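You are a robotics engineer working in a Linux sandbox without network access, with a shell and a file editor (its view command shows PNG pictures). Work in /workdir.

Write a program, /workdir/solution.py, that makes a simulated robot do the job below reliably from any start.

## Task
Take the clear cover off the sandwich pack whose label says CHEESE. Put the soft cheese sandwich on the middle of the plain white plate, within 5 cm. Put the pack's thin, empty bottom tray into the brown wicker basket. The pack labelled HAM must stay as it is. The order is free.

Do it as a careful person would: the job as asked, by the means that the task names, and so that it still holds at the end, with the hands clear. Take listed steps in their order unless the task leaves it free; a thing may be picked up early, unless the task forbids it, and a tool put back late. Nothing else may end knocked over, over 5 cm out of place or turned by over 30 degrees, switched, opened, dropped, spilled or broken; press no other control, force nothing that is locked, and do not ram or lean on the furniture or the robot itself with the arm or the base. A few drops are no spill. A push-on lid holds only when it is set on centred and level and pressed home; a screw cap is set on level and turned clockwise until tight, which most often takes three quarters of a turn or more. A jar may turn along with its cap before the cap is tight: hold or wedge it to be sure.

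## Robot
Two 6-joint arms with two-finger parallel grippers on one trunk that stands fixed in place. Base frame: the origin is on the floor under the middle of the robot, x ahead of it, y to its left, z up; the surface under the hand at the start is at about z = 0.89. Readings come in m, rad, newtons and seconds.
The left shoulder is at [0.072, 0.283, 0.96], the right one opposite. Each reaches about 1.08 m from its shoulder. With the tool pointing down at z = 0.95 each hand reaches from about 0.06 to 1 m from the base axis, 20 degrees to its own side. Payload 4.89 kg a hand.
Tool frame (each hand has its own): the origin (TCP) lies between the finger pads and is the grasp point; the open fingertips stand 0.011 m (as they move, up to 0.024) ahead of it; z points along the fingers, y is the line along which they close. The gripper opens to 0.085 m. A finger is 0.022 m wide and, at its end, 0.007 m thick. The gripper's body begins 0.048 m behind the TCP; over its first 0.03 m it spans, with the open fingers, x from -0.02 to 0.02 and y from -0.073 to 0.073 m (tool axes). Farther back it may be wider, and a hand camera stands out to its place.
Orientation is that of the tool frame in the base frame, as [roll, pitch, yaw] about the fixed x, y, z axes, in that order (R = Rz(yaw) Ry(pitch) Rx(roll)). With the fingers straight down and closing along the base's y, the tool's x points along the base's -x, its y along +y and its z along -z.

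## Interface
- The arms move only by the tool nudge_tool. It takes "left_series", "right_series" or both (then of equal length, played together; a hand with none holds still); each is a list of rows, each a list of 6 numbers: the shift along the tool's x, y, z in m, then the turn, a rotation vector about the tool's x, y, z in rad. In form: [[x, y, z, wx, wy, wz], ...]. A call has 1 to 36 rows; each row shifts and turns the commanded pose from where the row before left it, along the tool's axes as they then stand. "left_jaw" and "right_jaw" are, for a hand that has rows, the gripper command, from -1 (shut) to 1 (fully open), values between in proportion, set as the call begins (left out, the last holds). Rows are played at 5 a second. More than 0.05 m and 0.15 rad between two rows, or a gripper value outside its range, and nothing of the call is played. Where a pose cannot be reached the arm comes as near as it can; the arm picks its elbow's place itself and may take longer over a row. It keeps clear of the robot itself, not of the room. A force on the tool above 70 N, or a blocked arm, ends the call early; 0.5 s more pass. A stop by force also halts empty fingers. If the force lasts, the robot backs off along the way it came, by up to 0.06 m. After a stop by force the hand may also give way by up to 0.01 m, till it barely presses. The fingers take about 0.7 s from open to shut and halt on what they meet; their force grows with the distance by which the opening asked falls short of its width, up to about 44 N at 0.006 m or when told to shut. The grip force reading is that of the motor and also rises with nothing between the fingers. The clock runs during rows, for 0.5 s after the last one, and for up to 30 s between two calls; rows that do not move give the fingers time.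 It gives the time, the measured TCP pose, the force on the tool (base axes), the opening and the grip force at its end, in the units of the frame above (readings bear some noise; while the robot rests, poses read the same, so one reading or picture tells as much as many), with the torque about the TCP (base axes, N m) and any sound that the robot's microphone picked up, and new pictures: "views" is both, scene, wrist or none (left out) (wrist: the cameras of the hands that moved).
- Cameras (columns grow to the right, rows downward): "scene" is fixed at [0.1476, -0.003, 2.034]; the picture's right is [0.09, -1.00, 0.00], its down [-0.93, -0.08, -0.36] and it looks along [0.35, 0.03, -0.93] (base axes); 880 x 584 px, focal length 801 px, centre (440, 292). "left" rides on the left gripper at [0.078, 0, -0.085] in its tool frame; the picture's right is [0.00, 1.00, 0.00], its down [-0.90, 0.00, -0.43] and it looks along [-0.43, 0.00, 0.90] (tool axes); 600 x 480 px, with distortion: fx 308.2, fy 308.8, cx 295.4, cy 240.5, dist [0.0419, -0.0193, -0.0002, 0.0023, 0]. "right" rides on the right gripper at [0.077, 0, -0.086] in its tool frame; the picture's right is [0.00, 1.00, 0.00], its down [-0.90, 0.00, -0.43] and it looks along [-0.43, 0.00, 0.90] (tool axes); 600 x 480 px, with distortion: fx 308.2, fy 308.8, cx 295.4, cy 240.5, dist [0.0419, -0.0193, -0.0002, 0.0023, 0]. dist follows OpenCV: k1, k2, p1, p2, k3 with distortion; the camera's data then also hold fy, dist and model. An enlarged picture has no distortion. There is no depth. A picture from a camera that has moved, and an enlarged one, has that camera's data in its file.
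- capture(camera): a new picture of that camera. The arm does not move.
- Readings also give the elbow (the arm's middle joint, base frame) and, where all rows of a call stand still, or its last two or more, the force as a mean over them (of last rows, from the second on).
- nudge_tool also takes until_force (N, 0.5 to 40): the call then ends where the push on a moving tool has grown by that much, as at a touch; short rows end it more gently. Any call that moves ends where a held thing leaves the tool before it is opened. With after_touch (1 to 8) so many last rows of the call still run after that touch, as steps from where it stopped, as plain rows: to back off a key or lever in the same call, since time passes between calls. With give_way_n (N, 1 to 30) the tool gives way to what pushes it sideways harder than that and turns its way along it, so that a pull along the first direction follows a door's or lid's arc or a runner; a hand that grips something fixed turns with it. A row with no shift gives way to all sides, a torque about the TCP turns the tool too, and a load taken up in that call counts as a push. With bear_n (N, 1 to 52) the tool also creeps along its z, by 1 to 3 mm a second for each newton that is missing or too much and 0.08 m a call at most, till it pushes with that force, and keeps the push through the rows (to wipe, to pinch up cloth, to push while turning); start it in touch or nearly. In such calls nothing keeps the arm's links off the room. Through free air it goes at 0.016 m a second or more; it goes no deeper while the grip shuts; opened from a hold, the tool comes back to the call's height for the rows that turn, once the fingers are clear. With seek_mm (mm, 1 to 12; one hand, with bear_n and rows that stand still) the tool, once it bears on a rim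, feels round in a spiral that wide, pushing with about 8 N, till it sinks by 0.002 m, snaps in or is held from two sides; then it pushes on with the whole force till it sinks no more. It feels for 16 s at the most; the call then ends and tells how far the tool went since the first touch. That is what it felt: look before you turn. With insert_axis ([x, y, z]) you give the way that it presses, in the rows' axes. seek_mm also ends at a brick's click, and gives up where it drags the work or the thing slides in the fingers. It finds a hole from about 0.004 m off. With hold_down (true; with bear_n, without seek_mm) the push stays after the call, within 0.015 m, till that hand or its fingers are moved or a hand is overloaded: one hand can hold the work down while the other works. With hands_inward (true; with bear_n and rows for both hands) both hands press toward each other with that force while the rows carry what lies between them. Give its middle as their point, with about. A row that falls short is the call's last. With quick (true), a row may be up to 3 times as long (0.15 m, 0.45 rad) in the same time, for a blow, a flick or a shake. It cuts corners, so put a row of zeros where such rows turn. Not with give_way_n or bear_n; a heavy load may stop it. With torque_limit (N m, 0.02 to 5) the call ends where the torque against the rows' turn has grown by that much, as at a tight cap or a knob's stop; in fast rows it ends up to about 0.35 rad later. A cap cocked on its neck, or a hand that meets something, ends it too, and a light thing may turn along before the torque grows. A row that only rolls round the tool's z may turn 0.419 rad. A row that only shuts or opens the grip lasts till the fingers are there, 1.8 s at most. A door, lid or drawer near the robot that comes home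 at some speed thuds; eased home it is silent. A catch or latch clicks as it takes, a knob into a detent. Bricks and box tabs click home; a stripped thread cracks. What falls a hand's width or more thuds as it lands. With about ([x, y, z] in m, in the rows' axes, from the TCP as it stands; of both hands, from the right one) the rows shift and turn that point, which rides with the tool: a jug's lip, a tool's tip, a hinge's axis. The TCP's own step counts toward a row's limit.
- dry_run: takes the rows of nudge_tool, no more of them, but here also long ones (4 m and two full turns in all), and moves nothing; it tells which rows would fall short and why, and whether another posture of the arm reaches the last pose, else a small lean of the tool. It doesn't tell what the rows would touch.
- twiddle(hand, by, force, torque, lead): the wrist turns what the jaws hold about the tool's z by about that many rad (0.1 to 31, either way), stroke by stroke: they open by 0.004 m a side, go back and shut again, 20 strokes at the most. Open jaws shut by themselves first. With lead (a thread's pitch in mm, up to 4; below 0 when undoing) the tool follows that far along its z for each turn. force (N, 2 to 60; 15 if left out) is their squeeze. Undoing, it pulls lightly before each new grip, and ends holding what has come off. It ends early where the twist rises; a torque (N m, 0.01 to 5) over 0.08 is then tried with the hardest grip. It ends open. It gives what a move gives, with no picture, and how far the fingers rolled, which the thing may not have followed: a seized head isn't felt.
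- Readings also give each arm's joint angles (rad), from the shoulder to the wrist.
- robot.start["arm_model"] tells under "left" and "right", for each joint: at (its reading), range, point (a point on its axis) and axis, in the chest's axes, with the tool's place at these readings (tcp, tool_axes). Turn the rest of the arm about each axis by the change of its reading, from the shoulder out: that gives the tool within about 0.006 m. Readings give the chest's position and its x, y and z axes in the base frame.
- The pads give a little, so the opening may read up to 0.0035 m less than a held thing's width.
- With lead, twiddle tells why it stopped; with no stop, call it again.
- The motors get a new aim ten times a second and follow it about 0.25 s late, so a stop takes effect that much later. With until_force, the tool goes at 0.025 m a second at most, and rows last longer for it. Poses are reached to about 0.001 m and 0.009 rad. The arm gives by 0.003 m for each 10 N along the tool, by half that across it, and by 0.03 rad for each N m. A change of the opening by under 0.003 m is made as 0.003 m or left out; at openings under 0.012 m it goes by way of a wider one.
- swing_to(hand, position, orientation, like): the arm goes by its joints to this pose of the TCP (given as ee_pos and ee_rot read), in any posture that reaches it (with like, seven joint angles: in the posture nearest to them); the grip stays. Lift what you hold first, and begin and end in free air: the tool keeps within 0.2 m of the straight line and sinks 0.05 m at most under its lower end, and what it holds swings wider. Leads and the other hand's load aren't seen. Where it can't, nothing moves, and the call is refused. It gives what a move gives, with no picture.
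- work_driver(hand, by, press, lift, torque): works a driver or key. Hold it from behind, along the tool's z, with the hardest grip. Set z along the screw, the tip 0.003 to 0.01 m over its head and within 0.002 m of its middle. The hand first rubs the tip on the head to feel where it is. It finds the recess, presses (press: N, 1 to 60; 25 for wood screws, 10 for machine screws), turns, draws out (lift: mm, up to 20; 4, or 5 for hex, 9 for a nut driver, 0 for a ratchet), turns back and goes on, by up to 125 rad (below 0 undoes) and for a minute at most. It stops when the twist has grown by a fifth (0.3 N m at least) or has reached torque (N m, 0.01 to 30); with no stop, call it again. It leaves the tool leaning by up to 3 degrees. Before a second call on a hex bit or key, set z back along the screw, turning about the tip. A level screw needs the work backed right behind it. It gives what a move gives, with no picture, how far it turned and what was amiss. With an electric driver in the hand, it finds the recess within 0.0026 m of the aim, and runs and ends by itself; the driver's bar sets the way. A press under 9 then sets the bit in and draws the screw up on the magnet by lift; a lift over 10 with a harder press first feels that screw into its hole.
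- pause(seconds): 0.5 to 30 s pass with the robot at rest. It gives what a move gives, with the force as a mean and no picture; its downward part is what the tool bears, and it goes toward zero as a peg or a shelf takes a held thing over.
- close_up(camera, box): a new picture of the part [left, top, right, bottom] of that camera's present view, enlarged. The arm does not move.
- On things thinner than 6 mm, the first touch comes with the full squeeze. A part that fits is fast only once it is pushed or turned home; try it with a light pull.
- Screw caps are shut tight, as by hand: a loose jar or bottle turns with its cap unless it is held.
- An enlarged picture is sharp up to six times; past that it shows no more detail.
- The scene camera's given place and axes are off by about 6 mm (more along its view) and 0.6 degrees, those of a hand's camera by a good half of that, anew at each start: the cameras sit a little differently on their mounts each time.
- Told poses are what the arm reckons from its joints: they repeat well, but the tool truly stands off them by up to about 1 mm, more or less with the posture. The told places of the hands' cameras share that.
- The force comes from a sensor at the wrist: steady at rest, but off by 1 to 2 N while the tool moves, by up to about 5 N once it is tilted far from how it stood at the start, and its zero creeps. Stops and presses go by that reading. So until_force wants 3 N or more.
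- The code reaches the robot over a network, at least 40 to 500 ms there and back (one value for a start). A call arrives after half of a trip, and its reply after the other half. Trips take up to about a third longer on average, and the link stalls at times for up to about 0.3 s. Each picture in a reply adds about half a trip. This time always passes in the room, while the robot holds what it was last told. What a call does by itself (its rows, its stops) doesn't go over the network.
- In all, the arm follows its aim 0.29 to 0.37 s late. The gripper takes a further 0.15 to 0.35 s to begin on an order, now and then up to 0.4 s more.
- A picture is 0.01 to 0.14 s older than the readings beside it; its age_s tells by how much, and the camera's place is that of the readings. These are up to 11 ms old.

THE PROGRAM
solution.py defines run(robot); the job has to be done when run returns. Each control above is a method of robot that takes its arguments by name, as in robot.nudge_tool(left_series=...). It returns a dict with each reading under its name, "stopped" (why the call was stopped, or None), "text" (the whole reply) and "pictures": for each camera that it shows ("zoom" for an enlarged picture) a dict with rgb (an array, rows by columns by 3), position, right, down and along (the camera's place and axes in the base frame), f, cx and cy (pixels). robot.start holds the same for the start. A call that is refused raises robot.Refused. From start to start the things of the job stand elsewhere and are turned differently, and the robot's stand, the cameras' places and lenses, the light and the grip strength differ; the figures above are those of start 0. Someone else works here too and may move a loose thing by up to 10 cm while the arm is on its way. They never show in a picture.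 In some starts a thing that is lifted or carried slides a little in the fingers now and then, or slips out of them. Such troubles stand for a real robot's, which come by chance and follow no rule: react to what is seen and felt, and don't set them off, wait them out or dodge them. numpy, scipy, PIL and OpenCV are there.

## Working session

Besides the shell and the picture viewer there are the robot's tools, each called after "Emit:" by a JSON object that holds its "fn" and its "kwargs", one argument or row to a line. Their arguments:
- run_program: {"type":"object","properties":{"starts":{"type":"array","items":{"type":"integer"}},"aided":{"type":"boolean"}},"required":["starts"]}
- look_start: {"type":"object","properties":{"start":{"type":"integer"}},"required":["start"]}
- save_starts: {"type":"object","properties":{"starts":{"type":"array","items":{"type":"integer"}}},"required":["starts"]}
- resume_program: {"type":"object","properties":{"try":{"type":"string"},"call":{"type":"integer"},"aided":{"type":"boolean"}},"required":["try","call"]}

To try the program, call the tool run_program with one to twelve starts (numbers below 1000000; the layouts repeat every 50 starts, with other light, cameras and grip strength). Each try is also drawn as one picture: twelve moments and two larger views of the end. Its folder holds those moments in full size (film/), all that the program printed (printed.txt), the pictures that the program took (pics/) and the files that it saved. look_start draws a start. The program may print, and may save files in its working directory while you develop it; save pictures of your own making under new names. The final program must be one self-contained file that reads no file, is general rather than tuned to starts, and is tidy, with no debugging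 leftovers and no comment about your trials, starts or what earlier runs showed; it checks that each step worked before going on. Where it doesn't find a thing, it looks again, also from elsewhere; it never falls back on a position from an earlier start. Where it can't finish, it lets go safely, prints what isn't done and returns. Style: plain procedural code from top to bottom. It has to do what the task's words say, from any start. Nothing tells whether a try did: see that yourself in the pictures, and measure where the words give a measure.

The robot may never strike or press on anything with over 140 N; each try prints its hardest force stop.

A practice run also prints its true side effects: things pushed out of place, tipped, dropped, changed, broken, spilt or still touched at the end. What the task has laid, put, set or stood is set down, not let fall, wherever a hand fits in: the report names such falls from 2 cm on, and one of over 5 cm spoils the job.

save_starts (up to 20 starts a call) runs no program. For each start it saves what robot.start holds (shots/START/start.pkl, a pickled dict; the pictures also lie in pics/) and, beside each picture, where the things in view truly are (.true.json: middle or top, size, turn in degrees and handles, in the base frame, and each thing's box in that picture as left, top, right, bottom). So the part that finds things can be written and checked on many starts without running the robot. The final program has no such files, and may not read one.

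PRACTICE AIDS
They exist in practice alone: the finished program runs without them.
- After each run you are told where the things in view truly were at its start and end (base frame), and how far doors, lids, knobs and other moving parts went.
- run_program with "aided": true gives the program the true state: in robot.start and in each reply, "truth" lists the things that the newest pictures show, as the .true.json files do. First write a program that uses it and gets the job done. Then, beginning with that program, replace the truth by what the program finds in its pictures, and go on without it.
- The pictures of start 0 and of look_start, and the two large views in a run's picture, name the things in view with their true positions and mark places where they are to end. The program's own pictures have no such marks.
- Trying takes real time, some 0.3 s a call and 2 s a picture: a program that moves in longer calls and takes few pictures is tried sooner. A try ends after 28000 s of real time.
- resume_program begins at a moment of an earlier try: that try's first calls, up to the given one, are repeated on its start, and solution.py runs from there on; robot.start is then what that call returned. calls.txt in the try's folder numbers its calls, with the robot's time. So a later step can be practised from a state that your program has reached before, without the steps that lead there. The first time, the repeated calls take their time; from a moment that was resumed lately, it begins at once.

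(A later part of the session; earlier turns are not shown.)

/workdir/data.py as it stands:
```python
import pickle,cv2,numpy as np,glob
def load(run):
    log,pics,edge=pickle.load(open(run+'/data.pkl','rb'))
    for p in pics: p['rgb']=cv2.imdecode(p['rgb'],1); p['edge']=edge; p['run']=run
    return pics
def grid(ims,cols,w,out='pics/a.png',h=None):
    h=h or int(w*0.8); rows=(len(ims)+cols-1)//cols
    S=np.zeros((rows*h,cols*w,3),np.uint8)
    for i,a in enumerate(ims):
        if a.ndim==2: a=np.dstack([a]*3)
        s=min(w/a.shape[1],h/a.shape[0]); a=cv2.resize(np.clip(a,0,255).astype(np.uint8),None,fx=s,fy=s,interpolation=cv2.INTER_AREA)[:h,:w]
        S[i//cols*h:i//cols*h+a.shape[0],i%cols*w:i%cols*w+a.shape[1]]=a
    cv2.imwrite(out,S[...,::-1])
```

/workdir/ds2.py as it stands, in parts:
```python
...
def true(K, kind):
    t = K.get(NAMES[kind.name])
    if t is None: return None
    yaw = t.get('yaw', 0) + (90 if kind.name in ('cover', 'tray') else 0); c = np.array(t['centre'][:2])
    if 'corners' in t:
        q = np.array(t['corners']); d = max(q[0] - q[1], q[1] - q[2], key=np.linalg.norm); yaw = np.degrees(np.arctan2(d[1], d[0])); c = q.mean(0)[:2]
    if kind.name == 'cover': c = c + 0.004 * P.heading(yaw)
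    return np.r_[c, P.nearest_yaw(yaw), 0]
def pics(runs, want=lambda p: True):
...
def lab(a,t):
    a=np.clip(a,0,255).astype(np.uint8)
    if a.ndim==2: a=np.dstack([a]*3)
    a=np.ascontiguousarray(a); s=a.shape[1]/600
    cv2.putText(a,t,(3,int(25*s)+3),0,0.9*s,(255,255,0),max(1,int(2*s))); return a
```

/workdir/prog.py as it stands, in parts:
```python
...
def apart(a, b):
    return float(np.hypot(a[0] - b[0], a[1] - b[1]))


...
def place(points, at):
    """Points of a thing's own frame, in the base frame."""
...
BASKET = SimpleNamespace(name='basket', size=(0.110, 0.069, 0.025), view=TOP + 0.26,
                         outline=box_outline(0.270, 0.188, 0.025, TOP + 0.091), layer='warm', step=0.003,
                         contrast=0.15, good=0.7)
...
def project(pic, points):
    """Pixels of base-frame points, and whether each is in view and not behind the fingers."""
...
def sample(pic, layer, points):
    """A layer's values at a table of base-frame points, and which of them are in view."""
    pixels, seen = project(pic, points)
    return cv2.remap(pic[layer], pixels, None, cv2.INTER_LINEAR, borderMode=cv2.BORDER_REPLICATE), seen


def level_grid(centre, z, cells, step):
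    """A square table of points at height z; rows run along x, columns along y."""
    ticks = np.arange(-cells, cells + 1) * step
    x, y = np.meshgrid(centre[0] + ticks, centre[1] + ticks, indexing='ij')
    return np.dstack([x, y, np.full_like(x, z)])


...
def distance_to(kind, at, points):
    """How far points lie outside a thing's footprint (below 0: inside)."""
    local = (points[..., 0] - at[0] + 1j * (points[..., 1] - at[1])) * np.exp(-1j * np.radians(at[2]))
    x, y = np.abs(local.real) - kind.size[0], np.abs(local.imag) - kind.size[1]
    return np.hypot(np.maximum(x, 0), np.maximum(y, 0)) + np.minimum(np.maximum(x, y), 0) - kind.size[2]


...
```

Emit:
{"fn": "run_program", "kwargs": {
  "starts": [3,4,7,8,14,15,16,17,19,21,22,23],
  "aided": true
}}

```text
start 3: the program ran to its end; ended at 219 s after 86 calls; force stops 0; side effects: none; picture: runs/036_start3/film.png
truly, at the start (base frame, m): sandwich pack middle [0.62, -0.05, 0.894], turned -90.0 degrees; cheese sandwich middle [0.619, -0.051, 0.915]; side plate middle [0.601, 0.15, 0.9], turned -100.0 degrees; wicker basket middle [0.617, -0.365, 0.939], turned 55.0 degrees; sandwich pack cover middle [0.616, -0.05, 0.939], turned -90.0 degrees
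truly, at the end (base frame, m): sandwich pack middle [0.616, -0.363, 0.9], turned -34.0 degrees; cheese sandwich middle [0.604, 0.151, 0.918]; side plate middle [0.601, 0.15, 0.9], turned -100.0 degrees; wicker basket middle [0.617, -0.365, 0.939], turned 55.0 degrees; fork middle [0.577, -0.691, 0.907], turned -37.0 degrees; fork middle [0.558, -0.715, 0.903], turned -34.0 degrees; spotted plate middle [0.55, -0.75, 0.899], turned -90.0 degrees; sandwich pack cover middle [0.756, 0.535, 0.939], turned -96.0 degrees; ham sandwich middle [0.76, 0.535, 0.916]
truly, parts that move: microwave door turns from 0 (shut) to 98 (open) degrees: 0 at the start, 0 to 0 on the way, 0 at the end
The job is done.

start 4: the program ran to its end; ended at 76 s after 37 calls; force stops 0; side effects: none; picture: runs/036_start4/film.png
truly, at the start (base frame, m): sandwich pack middle [0.67, -0.05, 0.894], turned -90.0 degrees; cheese sandwich middle [0.669, -0.051, 0.915]; side plate middle [0.56, 0.4, 0.9], turned -121.0 degrees; wicker basket middle [0.781, -0.329, 0.939], turned 168.0 degrees; sandwich pack cover middle [0.666, -0.05, 0.939], turned -90.0 degrees
truly, at the end (base frame, m): sandwich pack middle [0.67, -0.05, 0.894], turned -90.0 degrees; cheese sandwich middle [0.669, -0.051, 0.915]; side plate middle [0.56, 0.4, 0.9], turned -121.0 degrees; wicker basket middle [0.781, -0.329, 0.939], turned 168.0 degrees; fork middle [0.627, -0.691, 0.907], turned -37.0 degrees; fork middle [0.608, -0.715, 0.903], turned -34.0 degrees; spotted plate middle [0.6, -0.75, 0.899], turned -90.0 degrees
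truly, parts that move: microwave door turns from 0 (shut) to 98 (open) degrees: 0 at the start, 0 to 0 on the way, 0 at the end
Not done: take the cover off the CHEESE pack; put the sandwich on the plate; put the tray into the basket.

start 7: the program ran to its end; ended at 98 s after 56 calls; force stops 0; side effects: none; picture: runs/036_start7/film.png
truly, at the start (base frame, m): sandwich pack middle [0.57, -0.1, 0.894], turned -90.0 degrees; cheese sandwich middle [0.569, -0.1, 0.915]; side plate middle [0.65, 0.072, 0.9], turned 83.0 degrees; wicker basket middle [0.66, -0.319, 0.939], turned 48.0 degrees; sandwich pack cover middle [0.566, -0.1, 0.939], turned -90.0 degrees; sandwich pack cover middle [0.706, 0.485, 0.939], turned -96.0 degrees
truly, at the end (base frame, m): sandwich pack middle [0.57, -0.1, 0.894], turned -90.0 degrees; cheese sandwich middle [0.569, -0.1, 0.915]; side plate middle [0.65, 0.072, 0.9], turned 83.0 degrees; wicker basket middle [0.66, -0.319, 0.939], turned 48.0 degrees; fork middle [0.527, -0.741, 0.907], turned -37.0 degrees; sandwich pack cover middle [0.706, 0.485, 0.939], turned -96.0 degrees; mug middle [0.67, 0.615, 0.937], turned -140.0 degrees; fork middle [0.509, -0.765, 0.903], turned -34.0 degrees; ham sandwich middle [0.71, 0.485, 0.916]; sandwich pack middle [0.71, 0.485, 0.894], turned -96.0 degrees; spotted plate middle [0.5, -0.8, 0.899], turned -90.0 degrees; microwave door middle [0.675, -0.802, 1.043], turned to 0.0 degrees (shut 0.0, open 98.0)
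truly, parts that move: microwave door turns from 0 (shut) to 98 (open) degrees: 0 at the start, 0 to 0 on the way, 0 at the end
The basket is nowhere to be seen.
Not done: take the cover off the CHEESE pack; put the sandwich on the plate; put the tray into the basket.

start 8: the program ran to its end; ended at 260 s after 103 calls; force stops 0; side effects: none; picture: runs/036_start8/film.png
truly, at the start (base frame, m): sandwich pack middle [0.62, -0.15, 0.894], turned -90.0 degrees; cheese sandwich middle [0.619, -0.151, 0.915]; side plate middle [0.578, 0.04, 0.9], turned 36.0 degrees; wicker basket middle [0.794, -0.47, 0.939], turned -23.0 degrees; sandwich pack cover middle [0.616, -0.15, 0.939], turned -90.0 degrees
truly, at the end (base frame, m): sandwich pack middle [0.791, -0.476, 0.9], turned -113.0 degrees; cheese sandwich middle [0.58, 0.039, 0.918]; side plate middle [0.578, 0.04, 0.9], turned 36.0 degrees; wicker basket middle [0.794, -0.47, 0.939], turned -23.0 degrees; mug middle [0.72, 0.565, 0.937], turned -140.0 degrees; sandwich pack cover middle [0.756, 0.435, 0.939], turned -96.0 degrees; fork middle [0.577, -0.791, 0.907], turned -37.0 degrees; ham sandwich middle [0.76, 0.435, 0.916]
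truly, parts that move: microwave door turns from 0 (shut) to 98 (open) degrees: 0 at the start, 0 to 0 on the way, 0 at the end
The job is done.

start 14: the program ran to its end; ended at 174 s after 79 calls; force stops 0; side effects: none; picture: runs/036_start14/film.png
truly, at the start (base frame, m): sandwich pack middle [0.62, -0.1, 0.894], turned -90.0 degrees; cheese sandwich middle [0.619, -0.101, 0.915]; side plate middle [0.542, 0.393, 0.9], turned -4.0 degrees; wicker basket middle [0.726, -0.341, 0.939], turned 124.0 degrees; sandwich pack cover middle [0.616, -0.1, 0.939], turned -90.0 degrees
truly, at the end (base frame, m): sandwich pack middle [0.724, -0.342, 0.9], turned -146.0 degrees; cheese sandwich middle [0.545, 0.393, 0.918]; side plate middle [0.542, 0.393, 0.9], turned -4.0 degrees; wicker basket middle [0.726, -0.341, 0.939], turned 124.0 degrees; fork middle [0.577, -0.741, 0.907], turned -37.0 degrees; fork middle [0.558, -0.765, 0.903], turned -34.0 degrees; mug middle [0.72, 0.615, 0.937], turned -140.0 degrees; sandwich pack cover middle [0.756, 0.485, 0.939], turned -96.0 degrees; spotted plate middle [0.55, -0.8, 0.899], turned -90.0 degrees; ham sandwich middle [0.76, 0.485, 0.916]
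truly, parts that move: top drawer slides from 0 (shut) to 380 (open) mm: 0 at the start, 0 to 0 on the way, 0 at the end; toaster browning dial turns from 0 (shut) to 250 (open) degrees: 100 at the start, 100 to 100 on the way, 100 at the end
The job is done.

start 15: the program ran to its end; ended at 213 s after 92 calls; force stops 0; side effects: none; picture: runs/036_start15/film.png
truly, at the start (base frame, m): sandwich pack middle [0.62, -0.1, 0.894], turned -90.0 degrees; cheese sandwich middle [0.619, -0.1, 0.915]; side plate middle [0.755, 0.093, 0.9], turned -106.0 degrees; wicker basket middle [0.775, -0.369, 0.939], turned -67.0 degrees; sandwich pack cover middle [0.616, -0.1, 0.939], turned -90.0 degrees
truly, at the end (base frame, m): sandwich pack middle [0.776, -0.37, 0.9], turned -156.0 degrees; cheese sandwich middle [0.758, 0.093, 0.918]; side plate middle [0.755, 0.093, 0.9], turned -106.0 degrees; wicker basket middle [0.775, -0.369, 0.939], turned -67.0 degrees; fork middle [0.577, -0.741, 0.907], turned -37.0 degrees; fork middle [0.559, -0.765, 0.903], turned -34.0 degrees; mug middle [0.72, 0.615, 0.937], turned -140.0 degrees; sandwich pack cover middle [0.756, 0.485, 0.939], turned -96.0 degrees; spotted plate middle [0.55, -0.8, 0.899], turned -90.0 degrees; ham sandwich middle [0.76, 0.485, 0.916]
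truly, parts that move: microwave door turns from 0 (shut) to 98 (open) degrees: 0 at the start, 0 to 0 on the way, 0 at the end
The job is done.

start 16: the program ran to its end; ended at 210 s after 78 calls; force stops 0; side effects: none; picture: runs/036_start16/film.png
truly, at the start (base frame, m): sandwich pack middle [0.62, -0.05, 0.894], turned -90.0 degrees; cheese sandwich middle [0.619, -0.051, 0.915]; side plate middle [0.521, 0.247, 0.9], turned -54.0 degrees; wicker basket middle [0.763, -0.271, 0.939], turned 22.0 degrees; sandwich pack cover middle [0.616, -0.05, 0.939], turned -90.0 degrees
truly, at the end (base frame, m): sandwich pack middle [0.763, -0.271, 0.9], turned -68.0 degrees; cheese sandwich middle [0.526, 0.246, 0.918]; side plate middle [0.521, 0.247, 0.9], turned -54.0 degrees; wicker basket middle [0.763, -0.271, 0.939], turned 22.0 degrees; fork middle [0.577, -0.691, 0.907], turned -37.0 degrees; fork middle [0.558, -0.715, 0.903], turned -34.0 degrees; spotted plate middle [0.55, -0.75, 0.899], turned -90.0 degrees; sandwich pack cover middle [0.756, 0.535, 0.939], turned -96.0 degrees; ham sandwich middle [0.76, 0.535, 0.916]
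The job is done.

start 17: the program ran to its end; ended at 181 s after 78 calls; force stops 0; side effects: none; picture: runs/036_start17/film.png
truly, at the start (base frame, m): sandwich pack middle [0.62, -0.1, 0.894], turned -90.0 degrees; cheese sandwich middle [0.619, -0.101, 0.915]; side plate middle [0.748, 0.112, 0.9], turned 138.0 degrees; wicker basket middle [0.645, -0.317, 0.939], turned 30.0 degrees; sandwich pack cover middle [0.616, -0.1, 0.939], turned -90.0 degrees
truly, at the end (base frame, m): sandwich pack middle [0.646, -0.317, 0.9], turned -60.0 degrees; cheese sandwich middle [0.75, 0.112, 0.918]; side plate middle [0.748, 0.112, 0.9], turned 138.0 degrees; wicker basket middle [0.645, -0.317, 0.939], turned 30.0 degrees; fork middle [0.577, -0.741, 0.907], turned -37.0 degrees; fork middle [0.558, -0.765, 0.903], turned -34.0 degrees; mug middle [0.72, 0.615, 0.937], turned -140.0 degrees; sandwich pack cover middle [0.756, 0.485, 0.939], turned -96.0 degrees; spotted plate middle [0.55, -0.8, 0.899], turned -90.0 degrees; ham sandwich middle [0.76, 0.485, 0.916]
The job is done.

start 19: the program ran to its end; ended at 196 s after 77 calls; force stops 0; side effects: none; picture: runs/036_start19/film.png
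truly, at the start (base frame, m): sandwich pack middle [0.62, -0.15, 0.894], turned -90.0 degrees; cheese sandwich middle [0.619, -0.15, 0.915]; side plate middle [0.563, 0.04, 0.9], turned -19.0 degrees; wicker basket middle [0.823, -0.414, 0.939], turned 133.0 degrees; sandwich pack cover middle [0.616, -0.15, 0.939], turned -90.0 degrees
truly, at the end (base frame, m): sandwich pack middle [0.809, -0.384, 0.9], turned -128.0 degrees; cheese sandwich middle [0.566, 0.038, 0.918]; side plate middle [0.563, 0.04, 0.9], turned -19.0 degrees; wicker basket middle [0.823, -0.414, 0.939], turned 133.0 degrees; mug middle [0.72, 0.565, 0.937], turned -140.0 degrees; sandwich pack cover middle [0.756, 0.435, 0.939], turned -96.0 degrees; fork middle [0.577, -0.791, 0.907], turned -37.0 degrees; ham sandwich middle [0.76, 0.435, 0.916]
The job is done.

start 21: the program ran to its end; ended at 224 s after 83 calls; force stops 0; side effects: none; picture: runs/036_start21/film.png
truly, at the start (base frame, m): sandwich pack middle [0.67, -0.1, 0.894], turned -90.0 degrees; cheese sandwich middle [0.669, -0.1, 0.915]; side plate middle [0.677, 0.187, 0.9], turned -70.0 degrees; wicker basket middle [0.647, -0.387, 0.939], turned -113.0 degrees; sandwich pack cover middle [0.666, -0.1, 0.939], turned -90.0 degrees
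truly, at the end (base frame, m): sandwich pack middle [0.647, -0.384, 0.9], turned -23.0 degrees; cheese sandwich middle [0.681, 0.187, 0.918]; side plate middle [0.677, 0.187, 0.9], turned -71.0 degrees; wicker basket middle [0.647, -0.387, 0.939], turned -113.0 degrees; fork middle [0.627, -0.741, 0.907], turned -37.0 degrees; fork middle [0.609, -0.765, 0.903], turned -34.0 degrees
truly, parts that move: microwave door turns from 0 (shut) to 98 (open) degrees: 0 at the start, 0 to 0 on the way, 0 at the end
The job is done.

start 22: the program ran to its end; ended at 233 s after 88 calls; force stops 0; side effects: none; picture: runs/036_start22/film.png
truly, at the start (base frame, m): sandwich pack middle [0.62, -0.1, 0.894], turned -90.0 degrees; cheese sandwich middle [0.619, -0.101, 0.915]; side plate middle [0.487, 0.173, 0.9], turned -86.0 degrees; wicker basket middle [0.864, -0.341, 0.939], turned -178.0 degrees; sandwich pack cover middle [0.616, -0.1, 0.939], turned -90.0 degrees
truly, at the end (base frame, m): sandwich pack middle [0.864, -0.341, 0.9], turned -88.0 degrees; cheese sandwich middle [0.491, 0.172, 0.918]; side plate middle [0.487, 0.173, 0.9], turned -86.0 degrees; wicker basket middle [0.864, -0.341, 0.939], turned -178.0 degrees; fork middle [0.577, -0.741, 0.907], turned -37.0 degrees; fork middle [0.558, -0.765, 0.903], turned -34.0 degrees; mug middle [0.72, 0.615, 0.937], turned -140.0 degrees; sandwich pack cover middle [0.756, 0.485, 0.939], turned -96.0 degrees; spotted plate middle [0.55, -0.8, 0.899], turned -90.0 degrees; ham sandwich middle [0.76, 0.485, 0.916]
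The job is done.

start 23: the program ran to its end; ended at 166 s after 68 calls; force stops 0; side effects: none; picture: runs/036_start23/film.png
truly, at the start (base frame, m): sandwich pack middle [0.57, -0.05, 0.894], turned -90.0 degrees; cheese sandwich middle [0.569, -0.05, 0.915]; side plate middle [0.493, 0.353, 0.9], turned -76.0 degrees; wicker basket middle [0.784, -0.263, 0.939], turned -113.0 degrees; sandwich pack cover middle [0.566, -0.05, 0.939], turned -90.0 degrees
truly, at the end (base frame, m): sandwich pack middle [0.383, -0.051, 0.894], turned -90.0 degrees; cheese sandwich middle [0.497, 0.353, 0.918]; side plate middle [0.493, 0.353, 0.9], turned -76.0 degrees; wicker basket middle [0.784, -0.263, 0.939], turned -113.0 degrees; fork middle [0.527, -0.691, 0.907], turned -37.0 degrees; fork middle [0.509, -0.715, 0.903], turned -34.0 degrees; spotted plate middle [0.5, -0.75, 0.899], turned -90.0 degrees; sandwich pack cover middle [0.706, 0.535, 0.939], turned -96.0 degrees; ham sandwich middle [0.71, 0.535, 0.916]; microwave door middle [0.675, -0.752, 1.043], turned to 0.0 degrees (shut 0.0, open 98.0); mug middle [0.67, 0.665, 0.937], turned -140.0 degrees; sandwich pack middle [0.71, 0.535, 0.894], turned -96.0 degrees
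truly, parts that move: microwave door turns from 0 (shut) to 98 (open) degrees: 0 at the start, 0 to 0 on the way, 0 at the end; top drawer slides from 0 (shut) to 380 (open) mm: 0 at the start, 0 to 0 on the way, 0 at the end
The job is done.
```

```bash
cd /workdir; for s in 3 4 7 8 14 15 16 17 19 21 22 23; do echo == $s; grep '!' runs/036_start$s/log.txt | grep -v 'heard: pop' | cut -c1-250; done; echo; cut -c1-200 runs/036_start4/log.txt | sed -n '/^ 19/,/^ 24/p' | grep -v 'fit_outline \(plate\|basket\)'; echo;  cut -c1-200 runs/036_start7/log.txt | sed -n '/^  9/,/^ 24/p'
```

```text
== 3
  3    7.9 ! close_in cover None 
  8   18.1 ! calibrate cover False [0. 0. 0.]
 10   23.6 ! calibrate cover False [0. 0. 0.]
== 4
 23   50.9 ! grasp cover False 
 25   54.0 ! grasp cover False 
 27   57.2 ! grasp cover False 
 29   60.4 ! grasp cover False 
 31   63.8 ! grasp cover False 
 33   67.1 ! grasp cover False 
 35   70.5 ! grasp cover False 
 35   70.5 ! bring_pack_to_edge  None 
== 7
  3    6.9 ! close_in cover None 
 14   29.6 ! close_in basket None 
 16   33.0 ! close_in basket None 
 21   41.9 ! close_in basket None 
 26   48.9 ! close_in basket None 
 31   57.4 ! close_in basket None 
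 36   64.4 ! close_in basket None 
 40   73.3 ! close_in basket None 
 45   80.3 ! close_in basket None 
 50   88.8 ! close_in basket None 
 54   94.5 ! close_in basket None 
== 8
 15   36.5 ! close_in basket None 
 97  246.5 ! close_in basket None 
== 14
== 15
 15   31.7 ! close_in basket None 
== 16
== 17
== 19
 71  184.6 ! move<carry<put_tray_in_basket L [0.3808, 0.4801, 1.1509] 0.085 0.0 R [0.816, -0.4085, 1.0689] 0.0632 0.1 stopped in row 20 (right hand): the held thing left the tool; the commanded pose is now th
 71  184.6 ! carry  False 
== 21
  3    8.3 ! close_in cover None 
== 22
 70  188.6 ! move<carry<put_tray_in_basket L [0.3802, 0.4807, 1.1489] 0.0847 0.0 R [0.5943, -0.287, 1.0469] 0.0636 0.0 stopped in row 15 (right hand): the held thing left the tool; the commanded pose is now th heard: thud
 70  188.6 ! carry  False 
== 23

 19   42.1 . move<travel<view_from<calibrate L [0.5618, 0.3988, 1.0902] 0.0853 0.1 R [0.381, -0.4805, 1.1506] 0.0853 0.0 
 19   42.1 - calibrate plate True [ 0.8727 -5.0046  4.9572]
 20   44.1 . move<travel<rest<survey L [0.3796, 0.4792, 1.1498] 0.0853 0.1 R [0.3809, -0.4804, 1.1506] 0.0853 0.1 
 20   44.1 - survey  True 
 21   47.8 . move<travel<view_from<close_in L [0.3799, 0.4795, 1.1498] 0.0853 0.0 R [0.6634, -0.0535, 1.0706] 0.0853 0.1 
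 21   47.8 - fit_outline cover [ 0.6658 -0.05    0.1437  0.0091] 0.71 1.0 err -4.2 0.0 0.1
 22   49.1 . move<travel<view_from<close_in L [0.3799, 0.4795, 1.1499] 0.0853 0.0 R [0.666, -0.0501, 1.0697] 0.0853 0.0 
 22   49.1 - fit_outline cover [ 0.6656 -0.0504  0.1021  0.0094] 0.7 1.0 err -4.4 -0.4 0.1
 22   49.1 - close_in cover [ 0.6656 -0.0504  0.1021  0.0094] err -4.4 -0.4 0.1
 22   49.1 - via_point cover [ 0.5734 -0.0502  0.0511  0.    ] 
 23   50.9 . move<grasp<bring_pack_to_edge<take_cover_off L [0.3799, 0.4795, 1.1499] 0.0853 0.0 R [0.6659, -0.0498, 1.0006] 0.0853 0.1 
 23   50.9 - fit_outline cover [ 0.6669 -0.0483  1.7193  0.0094] 0.46 1.0 err -3.1 1.7 1.7
 23   50.9 - still_there cover False 
 23   50.9 ! grasp cover False 
 24   52.3 . move<travel<view_from<close_in L [0.3799, 0.4795, 1.1499] 0.0853 0.1 R [0.6649, -0.0506, 1.0695] 0.0853 0.1 

  9   20.3 . move<travel<view_from<calibrate L [0.3801, 0.4796, 1.1498] 0.0852 0.0 R [0.5677, -0.0997, 1.0701] 0.0852 0.1 
  9   20.3 - fit_outline cover [ 0.5676 -0.0995 -0.1232  0.0054] 0.65 1.0 err -2.4 0.5 -0.1
  9   20.3 - calibrate cover True [-9.0467 -0.2142 -5.39  ]
 10   22.1 . move<travel<view_from<find_edge L [0.38, 0.4794, 1.1499] 0.0852 0.0 R [0.4496, -0.1408, 1.1494] 0.0852 0.0 
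 10   22.1 - spot_edge  0.3482013175817461 
 11   23.6 . move<travel<view_from<find_edge L [0.38, 0.4796, 1.1498] 0.0852 0.0 R [0.4362, -0.14, 1.0396] 0.0852 0.0 
 11   23.6 - spot_edge  0.34711052300973044 
 11   23.6 - find_edge  0.34711052300973044 
 12   26.2 . move<travel<view_from<close_in L [0.3801, 0.4795, 1.1499] 0.0852 0.0 R [0.6329, -0.3326, 1.1506] 0.0852 0.0 
 12   26.2 - fit_outline basket [ 0.6589 -0.3278 47.4518  0.0131] 0.98 0.9 err -1.1 -8.8 -0.5
 13   28.4 . move<travel<view_from<close_in L [0.3801, 0.4795, 1.1498] 0.0852 0.1 R [0.6357, -0.3532, 1.1503] 0.0852 0.1 
 13   28.4 - fit_outline basket [ 0.6789 -0.3163 47.3659 -0.0009] 0.68 0.93 err 18.9 2.7 -0.6
 14   29.6 . move<travel<view_from<close_in L [0.38, 0.4796, 1.1498] 0.0852 0.0 R [0.6351, -0.3541, 1.1504] 0.0852 0.0 
 14   29.6 - fit_outline basket [ 0.6791 -0.3165 47.3329 -0.0013] 0.69 0.93 err 19.1 2.5 -0.7
 14   29.6 ! close_in basket None 
 15   31.8 . move<travel<view_from<close_in L [0.38, 0.4796, 1.1499] 0.0852 0.0 R [0.6839, -0.2555, 1.1489] 0.0852 0.0 
 15   31.8 - fit_outline basket [ 0.6722 -0.329  47.9314 -0.0035] 0.64 0.9 err 12.2 -10.0 -0.1
 16   33.0 . move<travel<view_from<close_in L [0.38, 0.4795, 1.1499] 0.0852 0.1 R [0.6846, -0.2563, 1.1498] 0.0852 0.1 
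 16   33.0 - fit_outline basket [ 0.6723 -0.3295 48.211  -0.0039] 0.64 0.9 err 12.3 -10.5 0.2
 16   33.0 ! close_in basket None 
 17   35.2 . move<travel<view_from<overviews L [0.38, 0.4795, 1.1498] 0.0852 0.1 R [0.5005, -0.1493, 1.1606] 0.0852 0.1 
 18   37.4 . move<travel<view_from<close_in L [0.38, 0.4795, 1.1499] 0.0852 0.0 R [0.6231, -0.3416, 1.1506] 0.0852 0.1 
 18   37.4 - fit_outline basket [ 0.6588 -0.3279 47.6856  0.0134] 0.98 0.88 err -1.2 -8.9 -0.3
 19   39.6 . move<travel<view_from<close_in L [0.3801, 0.4795, 1.1498] 0.0852 0.1 R [0.6356, -0.3537, 1.1494] 0.0852 0.1 
 19   39.6 - fit_outline basket [ 0.6786 -0.3168 47.2868 -0.0007] 0.74 0.92 err 18.6 2.2 -0.7
 20   40.8 . move<travel<view_from<close_in L [0.3801, 0.4794, 1.1499] 0.0852 0.1 R [0.6541, -0.3426, 1.1503] 0.0852 0.1 
 20   40.8 - fit_outline basket [ 0.6777 -0.3173 47.167  -0.0008] 0.64 0.92 err 17.7 1.7 -0.8
 21   41.9 . move<travel<view_from<close_in L [0.38, 0.4796, 1.1498] 0.0852 0.1 R [0.6557, -0.3422, 1.1503] 0.0852 0.0 
 21   41.9 - fit_outline basket [ 0.6748 -0.3194 47.5351  0.002 ] 0.67 0.92 err 14.8 -0.4 -0.5
 21   41.9 ! close_in basket None 
 23   44.3 . move<travel<view_from<close_in L [0.3801, 0.4795, 1.1498] 0.0852 0.1 R [0.6334, -0.3285, 1.15] 0.0852 0.1 
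 23   44.3 - fit_outline basket [ 0.6588 -0.3274 47.5923  0.0131] 0.98 0.9 err -1.2 -8.4 -0.4
 24   46.5 . move<travel<view_from<close_in L [0.38, 0.4796, 1.1498] 0.0852 0.0 R [0.6351, -0.3528, 1.1501] 0.0852 0.1 
```

```bash
cd /workdir; for r in 030_start4 036_start4 030_start7 036_start7 030_start3 036_start3; do echo $r; grep -E 'calibrate (cover|plate) ' runs/$r/log.txt | cut -c1-100; done; cut -c1-200 runs/036_start23/log.txt | tail -9; grep -E '^ +([0-9]|1[0-9]) ' runs/036_start4/log.txt | grep 'fit_outline cover' | cut -c1-120
cat > t10.py <<'EOF'
from ds2 import *
ims=[]
def draw(p,kind,at,col):
    a=p['rgb']
    px,seen=P.project(p,P.place(kind.outline[:,:3],at))
    for u,v in px: cv2.circle(a,(int(round(u)),int(round(v))),1,col,-1)
for p in pics(['036_start4'], lambda p: p['n'] in (22,23)):
    ims.append(p['rgb'].copy())
for p in pics(['036_start23'], lambda p: p['n']>=65 and p['cam']=='right'):
    ims.append(p['rgb'].copy()); ims.append(np.clip(p['warm']*255,0,255))
    break
grid(ims,2,600)
EOF
python t10.py
```

```text
030_start4
  8   16.6 - calibrate cover True [ 2.9393  0.3354 11.3145]
 18   38.9 - calibrate plate True [ 0.6524 -5.0088  4.8035]
036_start4
  8   17.9 - calibrate cover True [2.9696 2.451  0.3738]
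 19   42.1 - calibrate plate True [ 0.8727 -5.0046  4.9572]
030_start7
  7   14.9 - calibrate cover True [-1.7093 -2.5495  6.8781]
 17   37.4 - calibrate plate True [-3.2978 -3.9483  3.4084]
036_start7
  9   20.3 - calibrate cover True [-9.0467 -0.2142 -5.39  ]
030_start3
  6   15.9 - calibrate cover True [ 1.6163 -1.4807  8.0846]
 16   42.3 - calibrate plate True [-1.8439 -0.9114  5.0113]
036_start3
  8   18.1 ! calibrate cover False [0. 0. 0.]
 10   23.6 ! calibrate cover False [0. 0. 0.]
 15   37.8 - calibrate cover True [ 1.6344 -1.4793  7.4704]
 25   65.2 - calibrate plate True [-1.6943 -0.8861  4.9075]
 64  156.1 - fit_sandwich sandwich [0.4927 0.3554 0.2674 0.0115] 0.94 err -4.5 2.2 0.3
 64  156.1 - close_in sandwich [0.4927 0.3554 0.2674 0.0115] err -4.5 2.2 0.3
 65  158.2 . move<travel<rest L [0.38, 0.4794, 1.1504] 0.0852 0.2 R [0.3804, -0.4795, 1.1482] 0.0852 0.1 
 66  161.5 . move<travel<view_from<close_in L [0.3799, 0.4796, 1.1505] 0.0852 0.0 R [0.7696, -0.2942, 1.1503] 0.0852 0.0 
 66  161.5 - fit_outline basket [ 0.7837 -0.2624 66.8639  0.0009] 0.97 0.93 err -0.3 0.6 -0.1
 66  161.5 - close_in basket [ 0.7837 -0.2624 66.8639  0.0009] err -0.3 0.6 -0.1
 66  161.5 - shows_tray_inside  True 
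 67  162.8 . move<travel<rest<clear_hands L [0.38, 0.4794, 1.1505] 0.0852 0.1 R [0.7695, -0.2942, 1.1504] 0.0852 0.0 
 68  166.1 . move<travel<rest<clear_hands L [0.3801, 0.4797, 1.1504] 0.0852 0.1 R [0.3806, -0.4811, 1.1512] 0.0852 0.0 
  1    1.8 - fit_outline cover [ 0.6556 -0.0503 -0.6271  0.0306] 0.95 1.0 err -14.4 -0.3 -0.6
  1    1.8 - fit_outline cover [  0.5575  -0.7206 -37.004    0.0073] 0.63 0.9 err -112.5 -670.6 -37.0
  1    1.8 - fit_outline cover [  0.5374  -0.7566 -16.4499   0.0026] 0.83 0.62 err -132.6 -706.6 -16.4
  1    1.8 - fit_outline cover [ 0.6221 -0.7652  2.6275  0.0142] 0.65 0.65 err -47.9 -715.2 2.6
  1    1.8 - fit_outline cover [ 0.6553 -0.05   -0.6617  0.0325] 0.96 1.0 err -14.7 -0.0 -0.7
  1    1.8 - fit_outline cover [  0.6313  -0.6806 -51.7735   0.0089] 0.38 1.0 err -38.7 -630.6 -51.8
  1    1.8 - fit_outline cover [ 0.8005  0.5253 -6.7781  0.0274] 0.8 1.0 err 130.5 575.3 -6.8
  2    5.1 - fit_outline cover [ 0.6874 -0.1278 -0.8294 -0.0106] 0.56 0.92 err 17.4 -77.8 -0.8
  3    6.5 - fit_outline cover [ 0.6638 -0.0536  0.0037  0.0067] 0.75 1.0 err -6.2 -3.6 0.0
  4    7.8 - fit_outline cover [ 0.6638 -0.0535  0.1009  0.007 ] 0.7 1.0 err -6.2 -3.5 0.1
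  5    9.3 - fit_outline cover [ 0.663  -0.053   0.101   0.0087] 0.65 1.0 err -7.0 -3.0 0.1
  6   11.8 - fit_outline cover [ 0.6621 -0.0503  0.2998  0.0083] 0.65 1.0 err -7.9 -0.3 0.3
  7   15.4 - fit_outline cover [ 0.6667 -0.0539 -0.0997  0.0083] 0.67 1.0 err -3.3 -3.9 -0.1
  8   17.9 - fit_outline cover [ 0.6637 -0.053   0.1568  0.0092] 0.67 1.0 err -6.3 -3.0 0.2
```

View /workdir/pics/a.png

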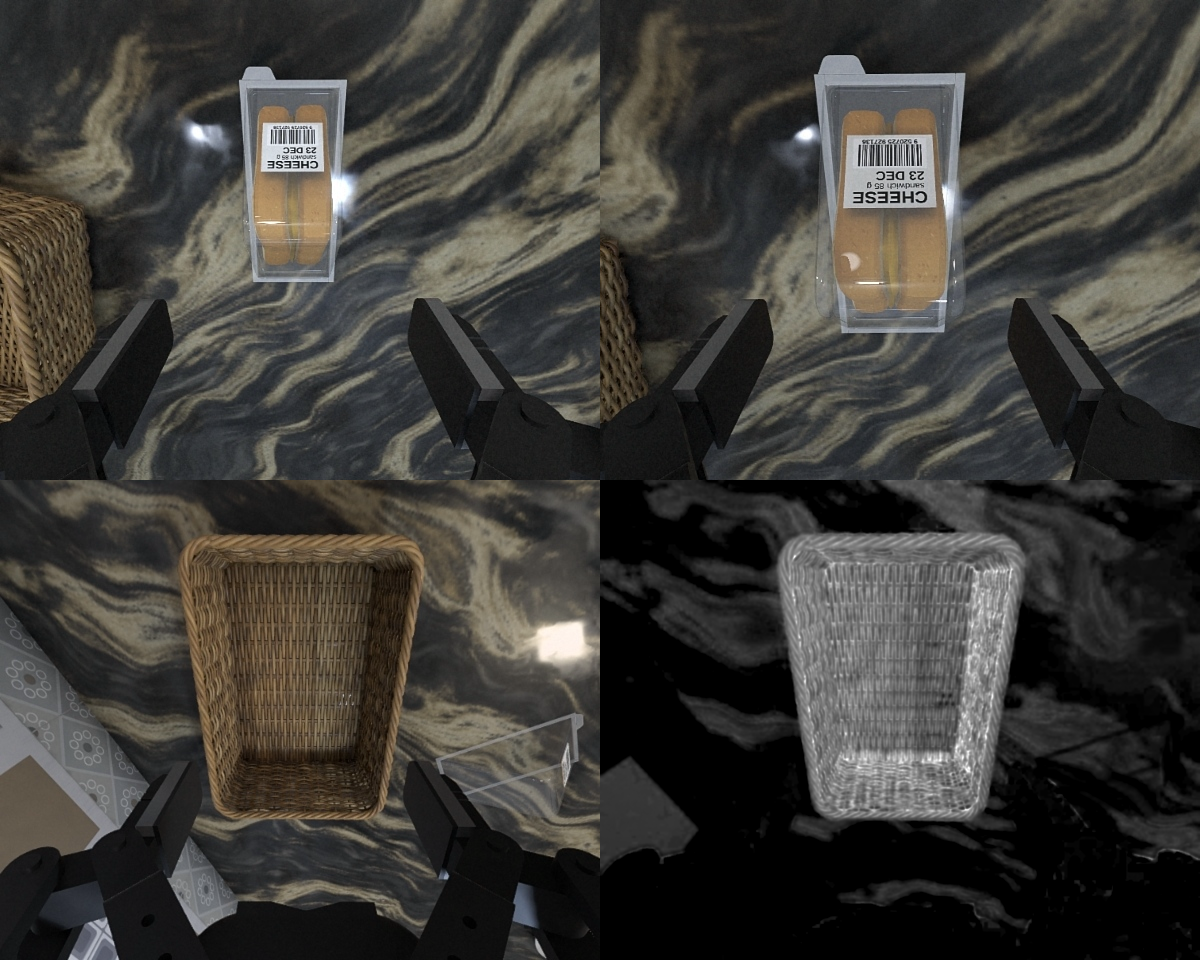

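```bash
cd /workdir; cat > t11.py <<'EOF'
from ds2 import *
ims=[];rows=[]
last={}
for p in pics(['029_*','030_*','036_*'], lambda p: p['cam']=='right' and p['tag'].startswith('put_tray_in_basket/locate/close_in')):
    B=true(p['K'],P.BASKET)
    if P.apart(B,p['position'])>0.16 or p['position'][2]<1.2: continue
    t=p['K'].get('sandwich pack'); inside=P.distance_to(P.BASKET,B,np.array(t['centre']))<0
    step=0.002
    g=P.level_grid(B,P.BASKET.outline[0,2],85,step)
    warm,seen=P.sample(p,'warm',g); pale,_=P.sample(p,'pale',g)
    w=cv2.GaussianBlur(warm,(0,0),1.5); pl=cv2.GaussianBlur(pale,(0,0),1.5)
    depth=-P.distance_to(P.BASKET,B,g)
    rim=seen&(depth>0.004)&(depth<0.010); ins=seen&(depth>0.012)
    print(p['run'],p['n'],'IN ' if inside else 'out','rim %.2f p2 %.2f'%(np.median(w[rim]),np.percentile(w[rim],3)),'in: p3 %.2f p8 %.2f p50 %.2f'%tuple(np.percentile(w[ins],[3,8,50])),'ratio %.2f'%(np.percentile(w[ins],6)/np.median(w[rim])), 'pale %.2f'%(np.percentile(pl[ins],94)-np.median(pl[rim])))
    if inside: ims.append(lab(p['rgb'][:380,120:480],p['run']))
grid(ims,6,200,h=210)
EOF
python t11.py | sort -k3,3 -s
```

```text
029_start0 77 IN  rim 0.55 p2 0.40 in: p3 0.15 p8 0.18 p50 0.55 ratio 0.31 pale 0.95
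029_start1 99 IN  rim 0.52 p2 0.42 in: p3 0.12 p8 0.14 p50 0.51 ratio 0.26 pale 0.91
029_start2 78 IN  rim 0.53 p2 0.35 in: p3 0.13 p8 0.15 p50 0.52 ratio 0.27 pale 0.93
029_start6 86 IN  rim 0.49 p2 0.41 in: p3 0.11 p8 0.13 p50 0.45 ratio 0.25 pale 0.93
030_start10 91 IN  rim 0.51 p2 0.43 in: p3 0.10 p8 0.13 p50 0.48 ratio 0.24 pale 0.95
030_start11 77 IN  rim 0.52 p2 0.43 in: p3 0.08 p8 0.13 p50 0.50 ratio 0.21 pale 0.98
030_start12 86 IN  rim 0.55 p2 0.46 in: p3 0.19 p8 0.22 p50 0.53 ratio 0.38 pale 0.92
030_start13 86 IN  rim 0.52 p2 0.39 in: p3 0.11 p8 0.16 p50 0.50 ratio 0.27 pale 1.01
030_start18 87 IN  rim 0.51 p2 0.39 in: p3 0.11 p8 0.15 p50 0.49 ratio 0.27 pale 0.97
030_start20 74 IN  rim 0.56 p2 0.45 in: p3 0.11 p8 0.16 p50 0.55 ratio 0.26 pale 1.03
030_start5 80 IN  rim 0.55 p2 0.44 in: p3 0.13 p8 0.16 p50 0.54 ratio 0.28 pale 0.97
030_start9 81 IN  rim 0.51 p2 0.44 in: p3 0.11 p8 0.13 p50 0.51 ratio 0.24 pale 0.94
036_start14 77 IN  rim 0.56 p2 0.46 in: p3 0.16 p8 0.21 p50 0.55 ratio 0.35 pale 1.00
036_start15 89 IN  rim 0.57 p2 0.45 in: p3 0.15 p8 0.18 p50 0.53 ratio 0.30 pale 1.24
036_start15 90 IN  rim 0.57 p2 0.45 in: p3 0.15 p8 0.18 p50 0.53 ratio 0.29 pale 1.23
036_start16 76 IN  rim 0.51 p2 0.38 in: p3 0.13 p8 0.16 p50 0.49 ratio 0.29 pale 0.88
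036_start17 76 IN  rim 0.53 p2 0.44 in: p3 0.14 p8 0.17 p50 0.51 ratio 0.29 pale 0.93
036_start19 75 IN  rim 0.56 p2 0.49 in: p3 0.12 p8 0.17 p50 0.56 ratio 0.27 pale 1.06
036_start21 81 IN  rim 0.51 p2 0.42 in: p3 0.12 p8 0.14 p50 0.47 ratio 0.26 pale 0.95
036_start22 86 IN  rim 0.55 p2 0.44 in: p3 0.13 p8 0.16 p50 0.55 ratio 0.28 pale 1.02
036_start3 84 IN  rim 0.53 p2 0.45 in: p3 0.12 p8 0.15 p50 0.50 ratio 0.26 pale 0.95
036_start8 96 IN  rim 0.54 p2 0.40 in: p3 0.16 p8 0.18 p50 0.56 ratio 0.32 pale 1.11
036_start8 97 IN  rim 0.54 p2 0.40 in: p3 0.16 p8 0.18 p50 0.57 ratio 0.32 pale 1.10
036_start8 100 IN  rim 0.55 p2 0.38 in: p3 0.16 p8 0.18 p50 0.58 ratio 0.31 pale 1.06
036_start8 101 IN  rim 0.54 p2 0.40 in: p3 0.15 p8 0.19 p50 0.57 ratio 0.32 pale 1.12
029_start0 66 out rim 0.55 p2 0.41 in: p3 0.45 p8 0.47 p50 0.56 ratio 0.84 pale 0.11
029_start1 66 out rim 0.52 p2 0.43 in: p3 0.39 p8 0.41 p50 0.52 ratio 0.78 pale 0.07
029_start1 75 out rim 0.52 p2 0.43 in: p3 0.39 p8 0.42 p50 0.52 ratio 0.78 pale 0.06
029_start1 87 out rim 0.53 p2 0.43 in: p3 0.39 p8 0.41 p50 0.52 ratio 0.77 pale 0.08
029_start2 67 out rim 0.53 p2 0.35 in: p3 0.43 p8 0.46 p50 0.53 ratio 0.85 pale 0.07
029_start6 75 out rim 0.49 p2 0.41 in: p3 0.38 p8 0.40 p50 0.47 ratio 0.79 pale 0.12
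030_start10 66 out rim 0.51 p2 0.43 in: p3 0.39 p8 0.42 p50 0.49 ratio 0.80 pale 0.08
030_start10 75 out rim 0.51 p2 0.43 in: p3 0.40 p8 0.42 p50 0.49 ratio 0.81 pale 0.10
030_start10 79 out rim 0.51 p2 0.43 in: p3 0.38 p8 0.41 p50 0.49 ratio 0.79 pale 0.12
030_start11 66 out rim 0.52 p2 0.43 in: p3 0.38 p8 0.41 p50 0.51 ratio 0.77 pale 0.13
030_start12 75 out rim 0.56 p2 0.46 in: p3 0.44 p8 0.47 p50 0.55 ratio 0.82 pale 0.17
030_start13 65 out rim 0.53 p2 0.40 in: p3 0.42 p8 0.45 p50 0.53 ratio 0.82 pale 0.12
030_start13 74 out rim 0.53 p2 0.39 in: p3 0.43 p8 0.45 p50 0.52 ratio 0.83 pale 0.12
030_start18 76 out rim 0.51 p2 0.39 in: p3 0.40 p8 0.43 p50 0.51 ratio 0.83 pale 0.15
030_start20 65 out rim 0.57 p2 0.46 in: p3 0.46 p8 0.48 p50 0.57 ratio 0.83 pale 0.14
030_start5 69 out rim 0.55 p2 0.45 in: p3 0.44 p8 0.48 p50 0.55 ratio 0.84 pale 0.12
030_start9 70 out rim 0.51 p2 0.44 in: p3 0.40 p8 0.42 p50 0.51 ratio 0.82 pale 0.07
036_start14 66 out rim 0.55 p2 0.42 in: p3 0.46 p8 0.48 p50 0.56 ratio 0.86 pale 0.15
036_start15 73 out rim 0.57 p2 0.46 in: p3 0.45 p8 0.47 p50 0.54 ratio 0.82 pale 0.40
036_start16 65 out rim 0.51 p2 0.39 in: p3 0.40 p8 0.43 p50 0.50 ratio 0.82 pale 0.13
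036_start17 65 out rim 0.54 p2 0.45 in: p3 0.43 p8 0.45 p50 0.51 ratio 0.83 pale 0.19
036_start19 66 out rim 0.57 p2 0.50 in: p3 0.46 p8 0.49 p50 0.57 ratio 0.84 pale 0.13
036_start21 70 out rim 0.51 p2 0.43 in: p3 0.38 p8 0.40 p50 0.49 ratio 0.78 pale 0.13
036_start22 65 out rim 0.54 p2 0.45 in: p3 0.40 p8 0.44 p50 0.56 ratio 0.79 pale 0.10
036_start22 74 out rim 0.54 p2 0.44 in: p3 0.41 p8 0.44 p50 0.56 ratio 0.80 pale 0.11
036_start23 66 out rim 0.49 p2 0.41 in: p3 0.34 p8 0.37 p50 0.48 ratio 0.73 pale 0.16
036_start3 73 out rim 0.53 p2 0.45 in: p3 0.41 p8 0.43 p50 0.51 ratio 0.80 pale 0.14
036_start8 79 out rim 0.55 p2 0.39 in: p3 0.41 p8 0.45 p50 0.58 ratio 0.79 pale 0.27
```

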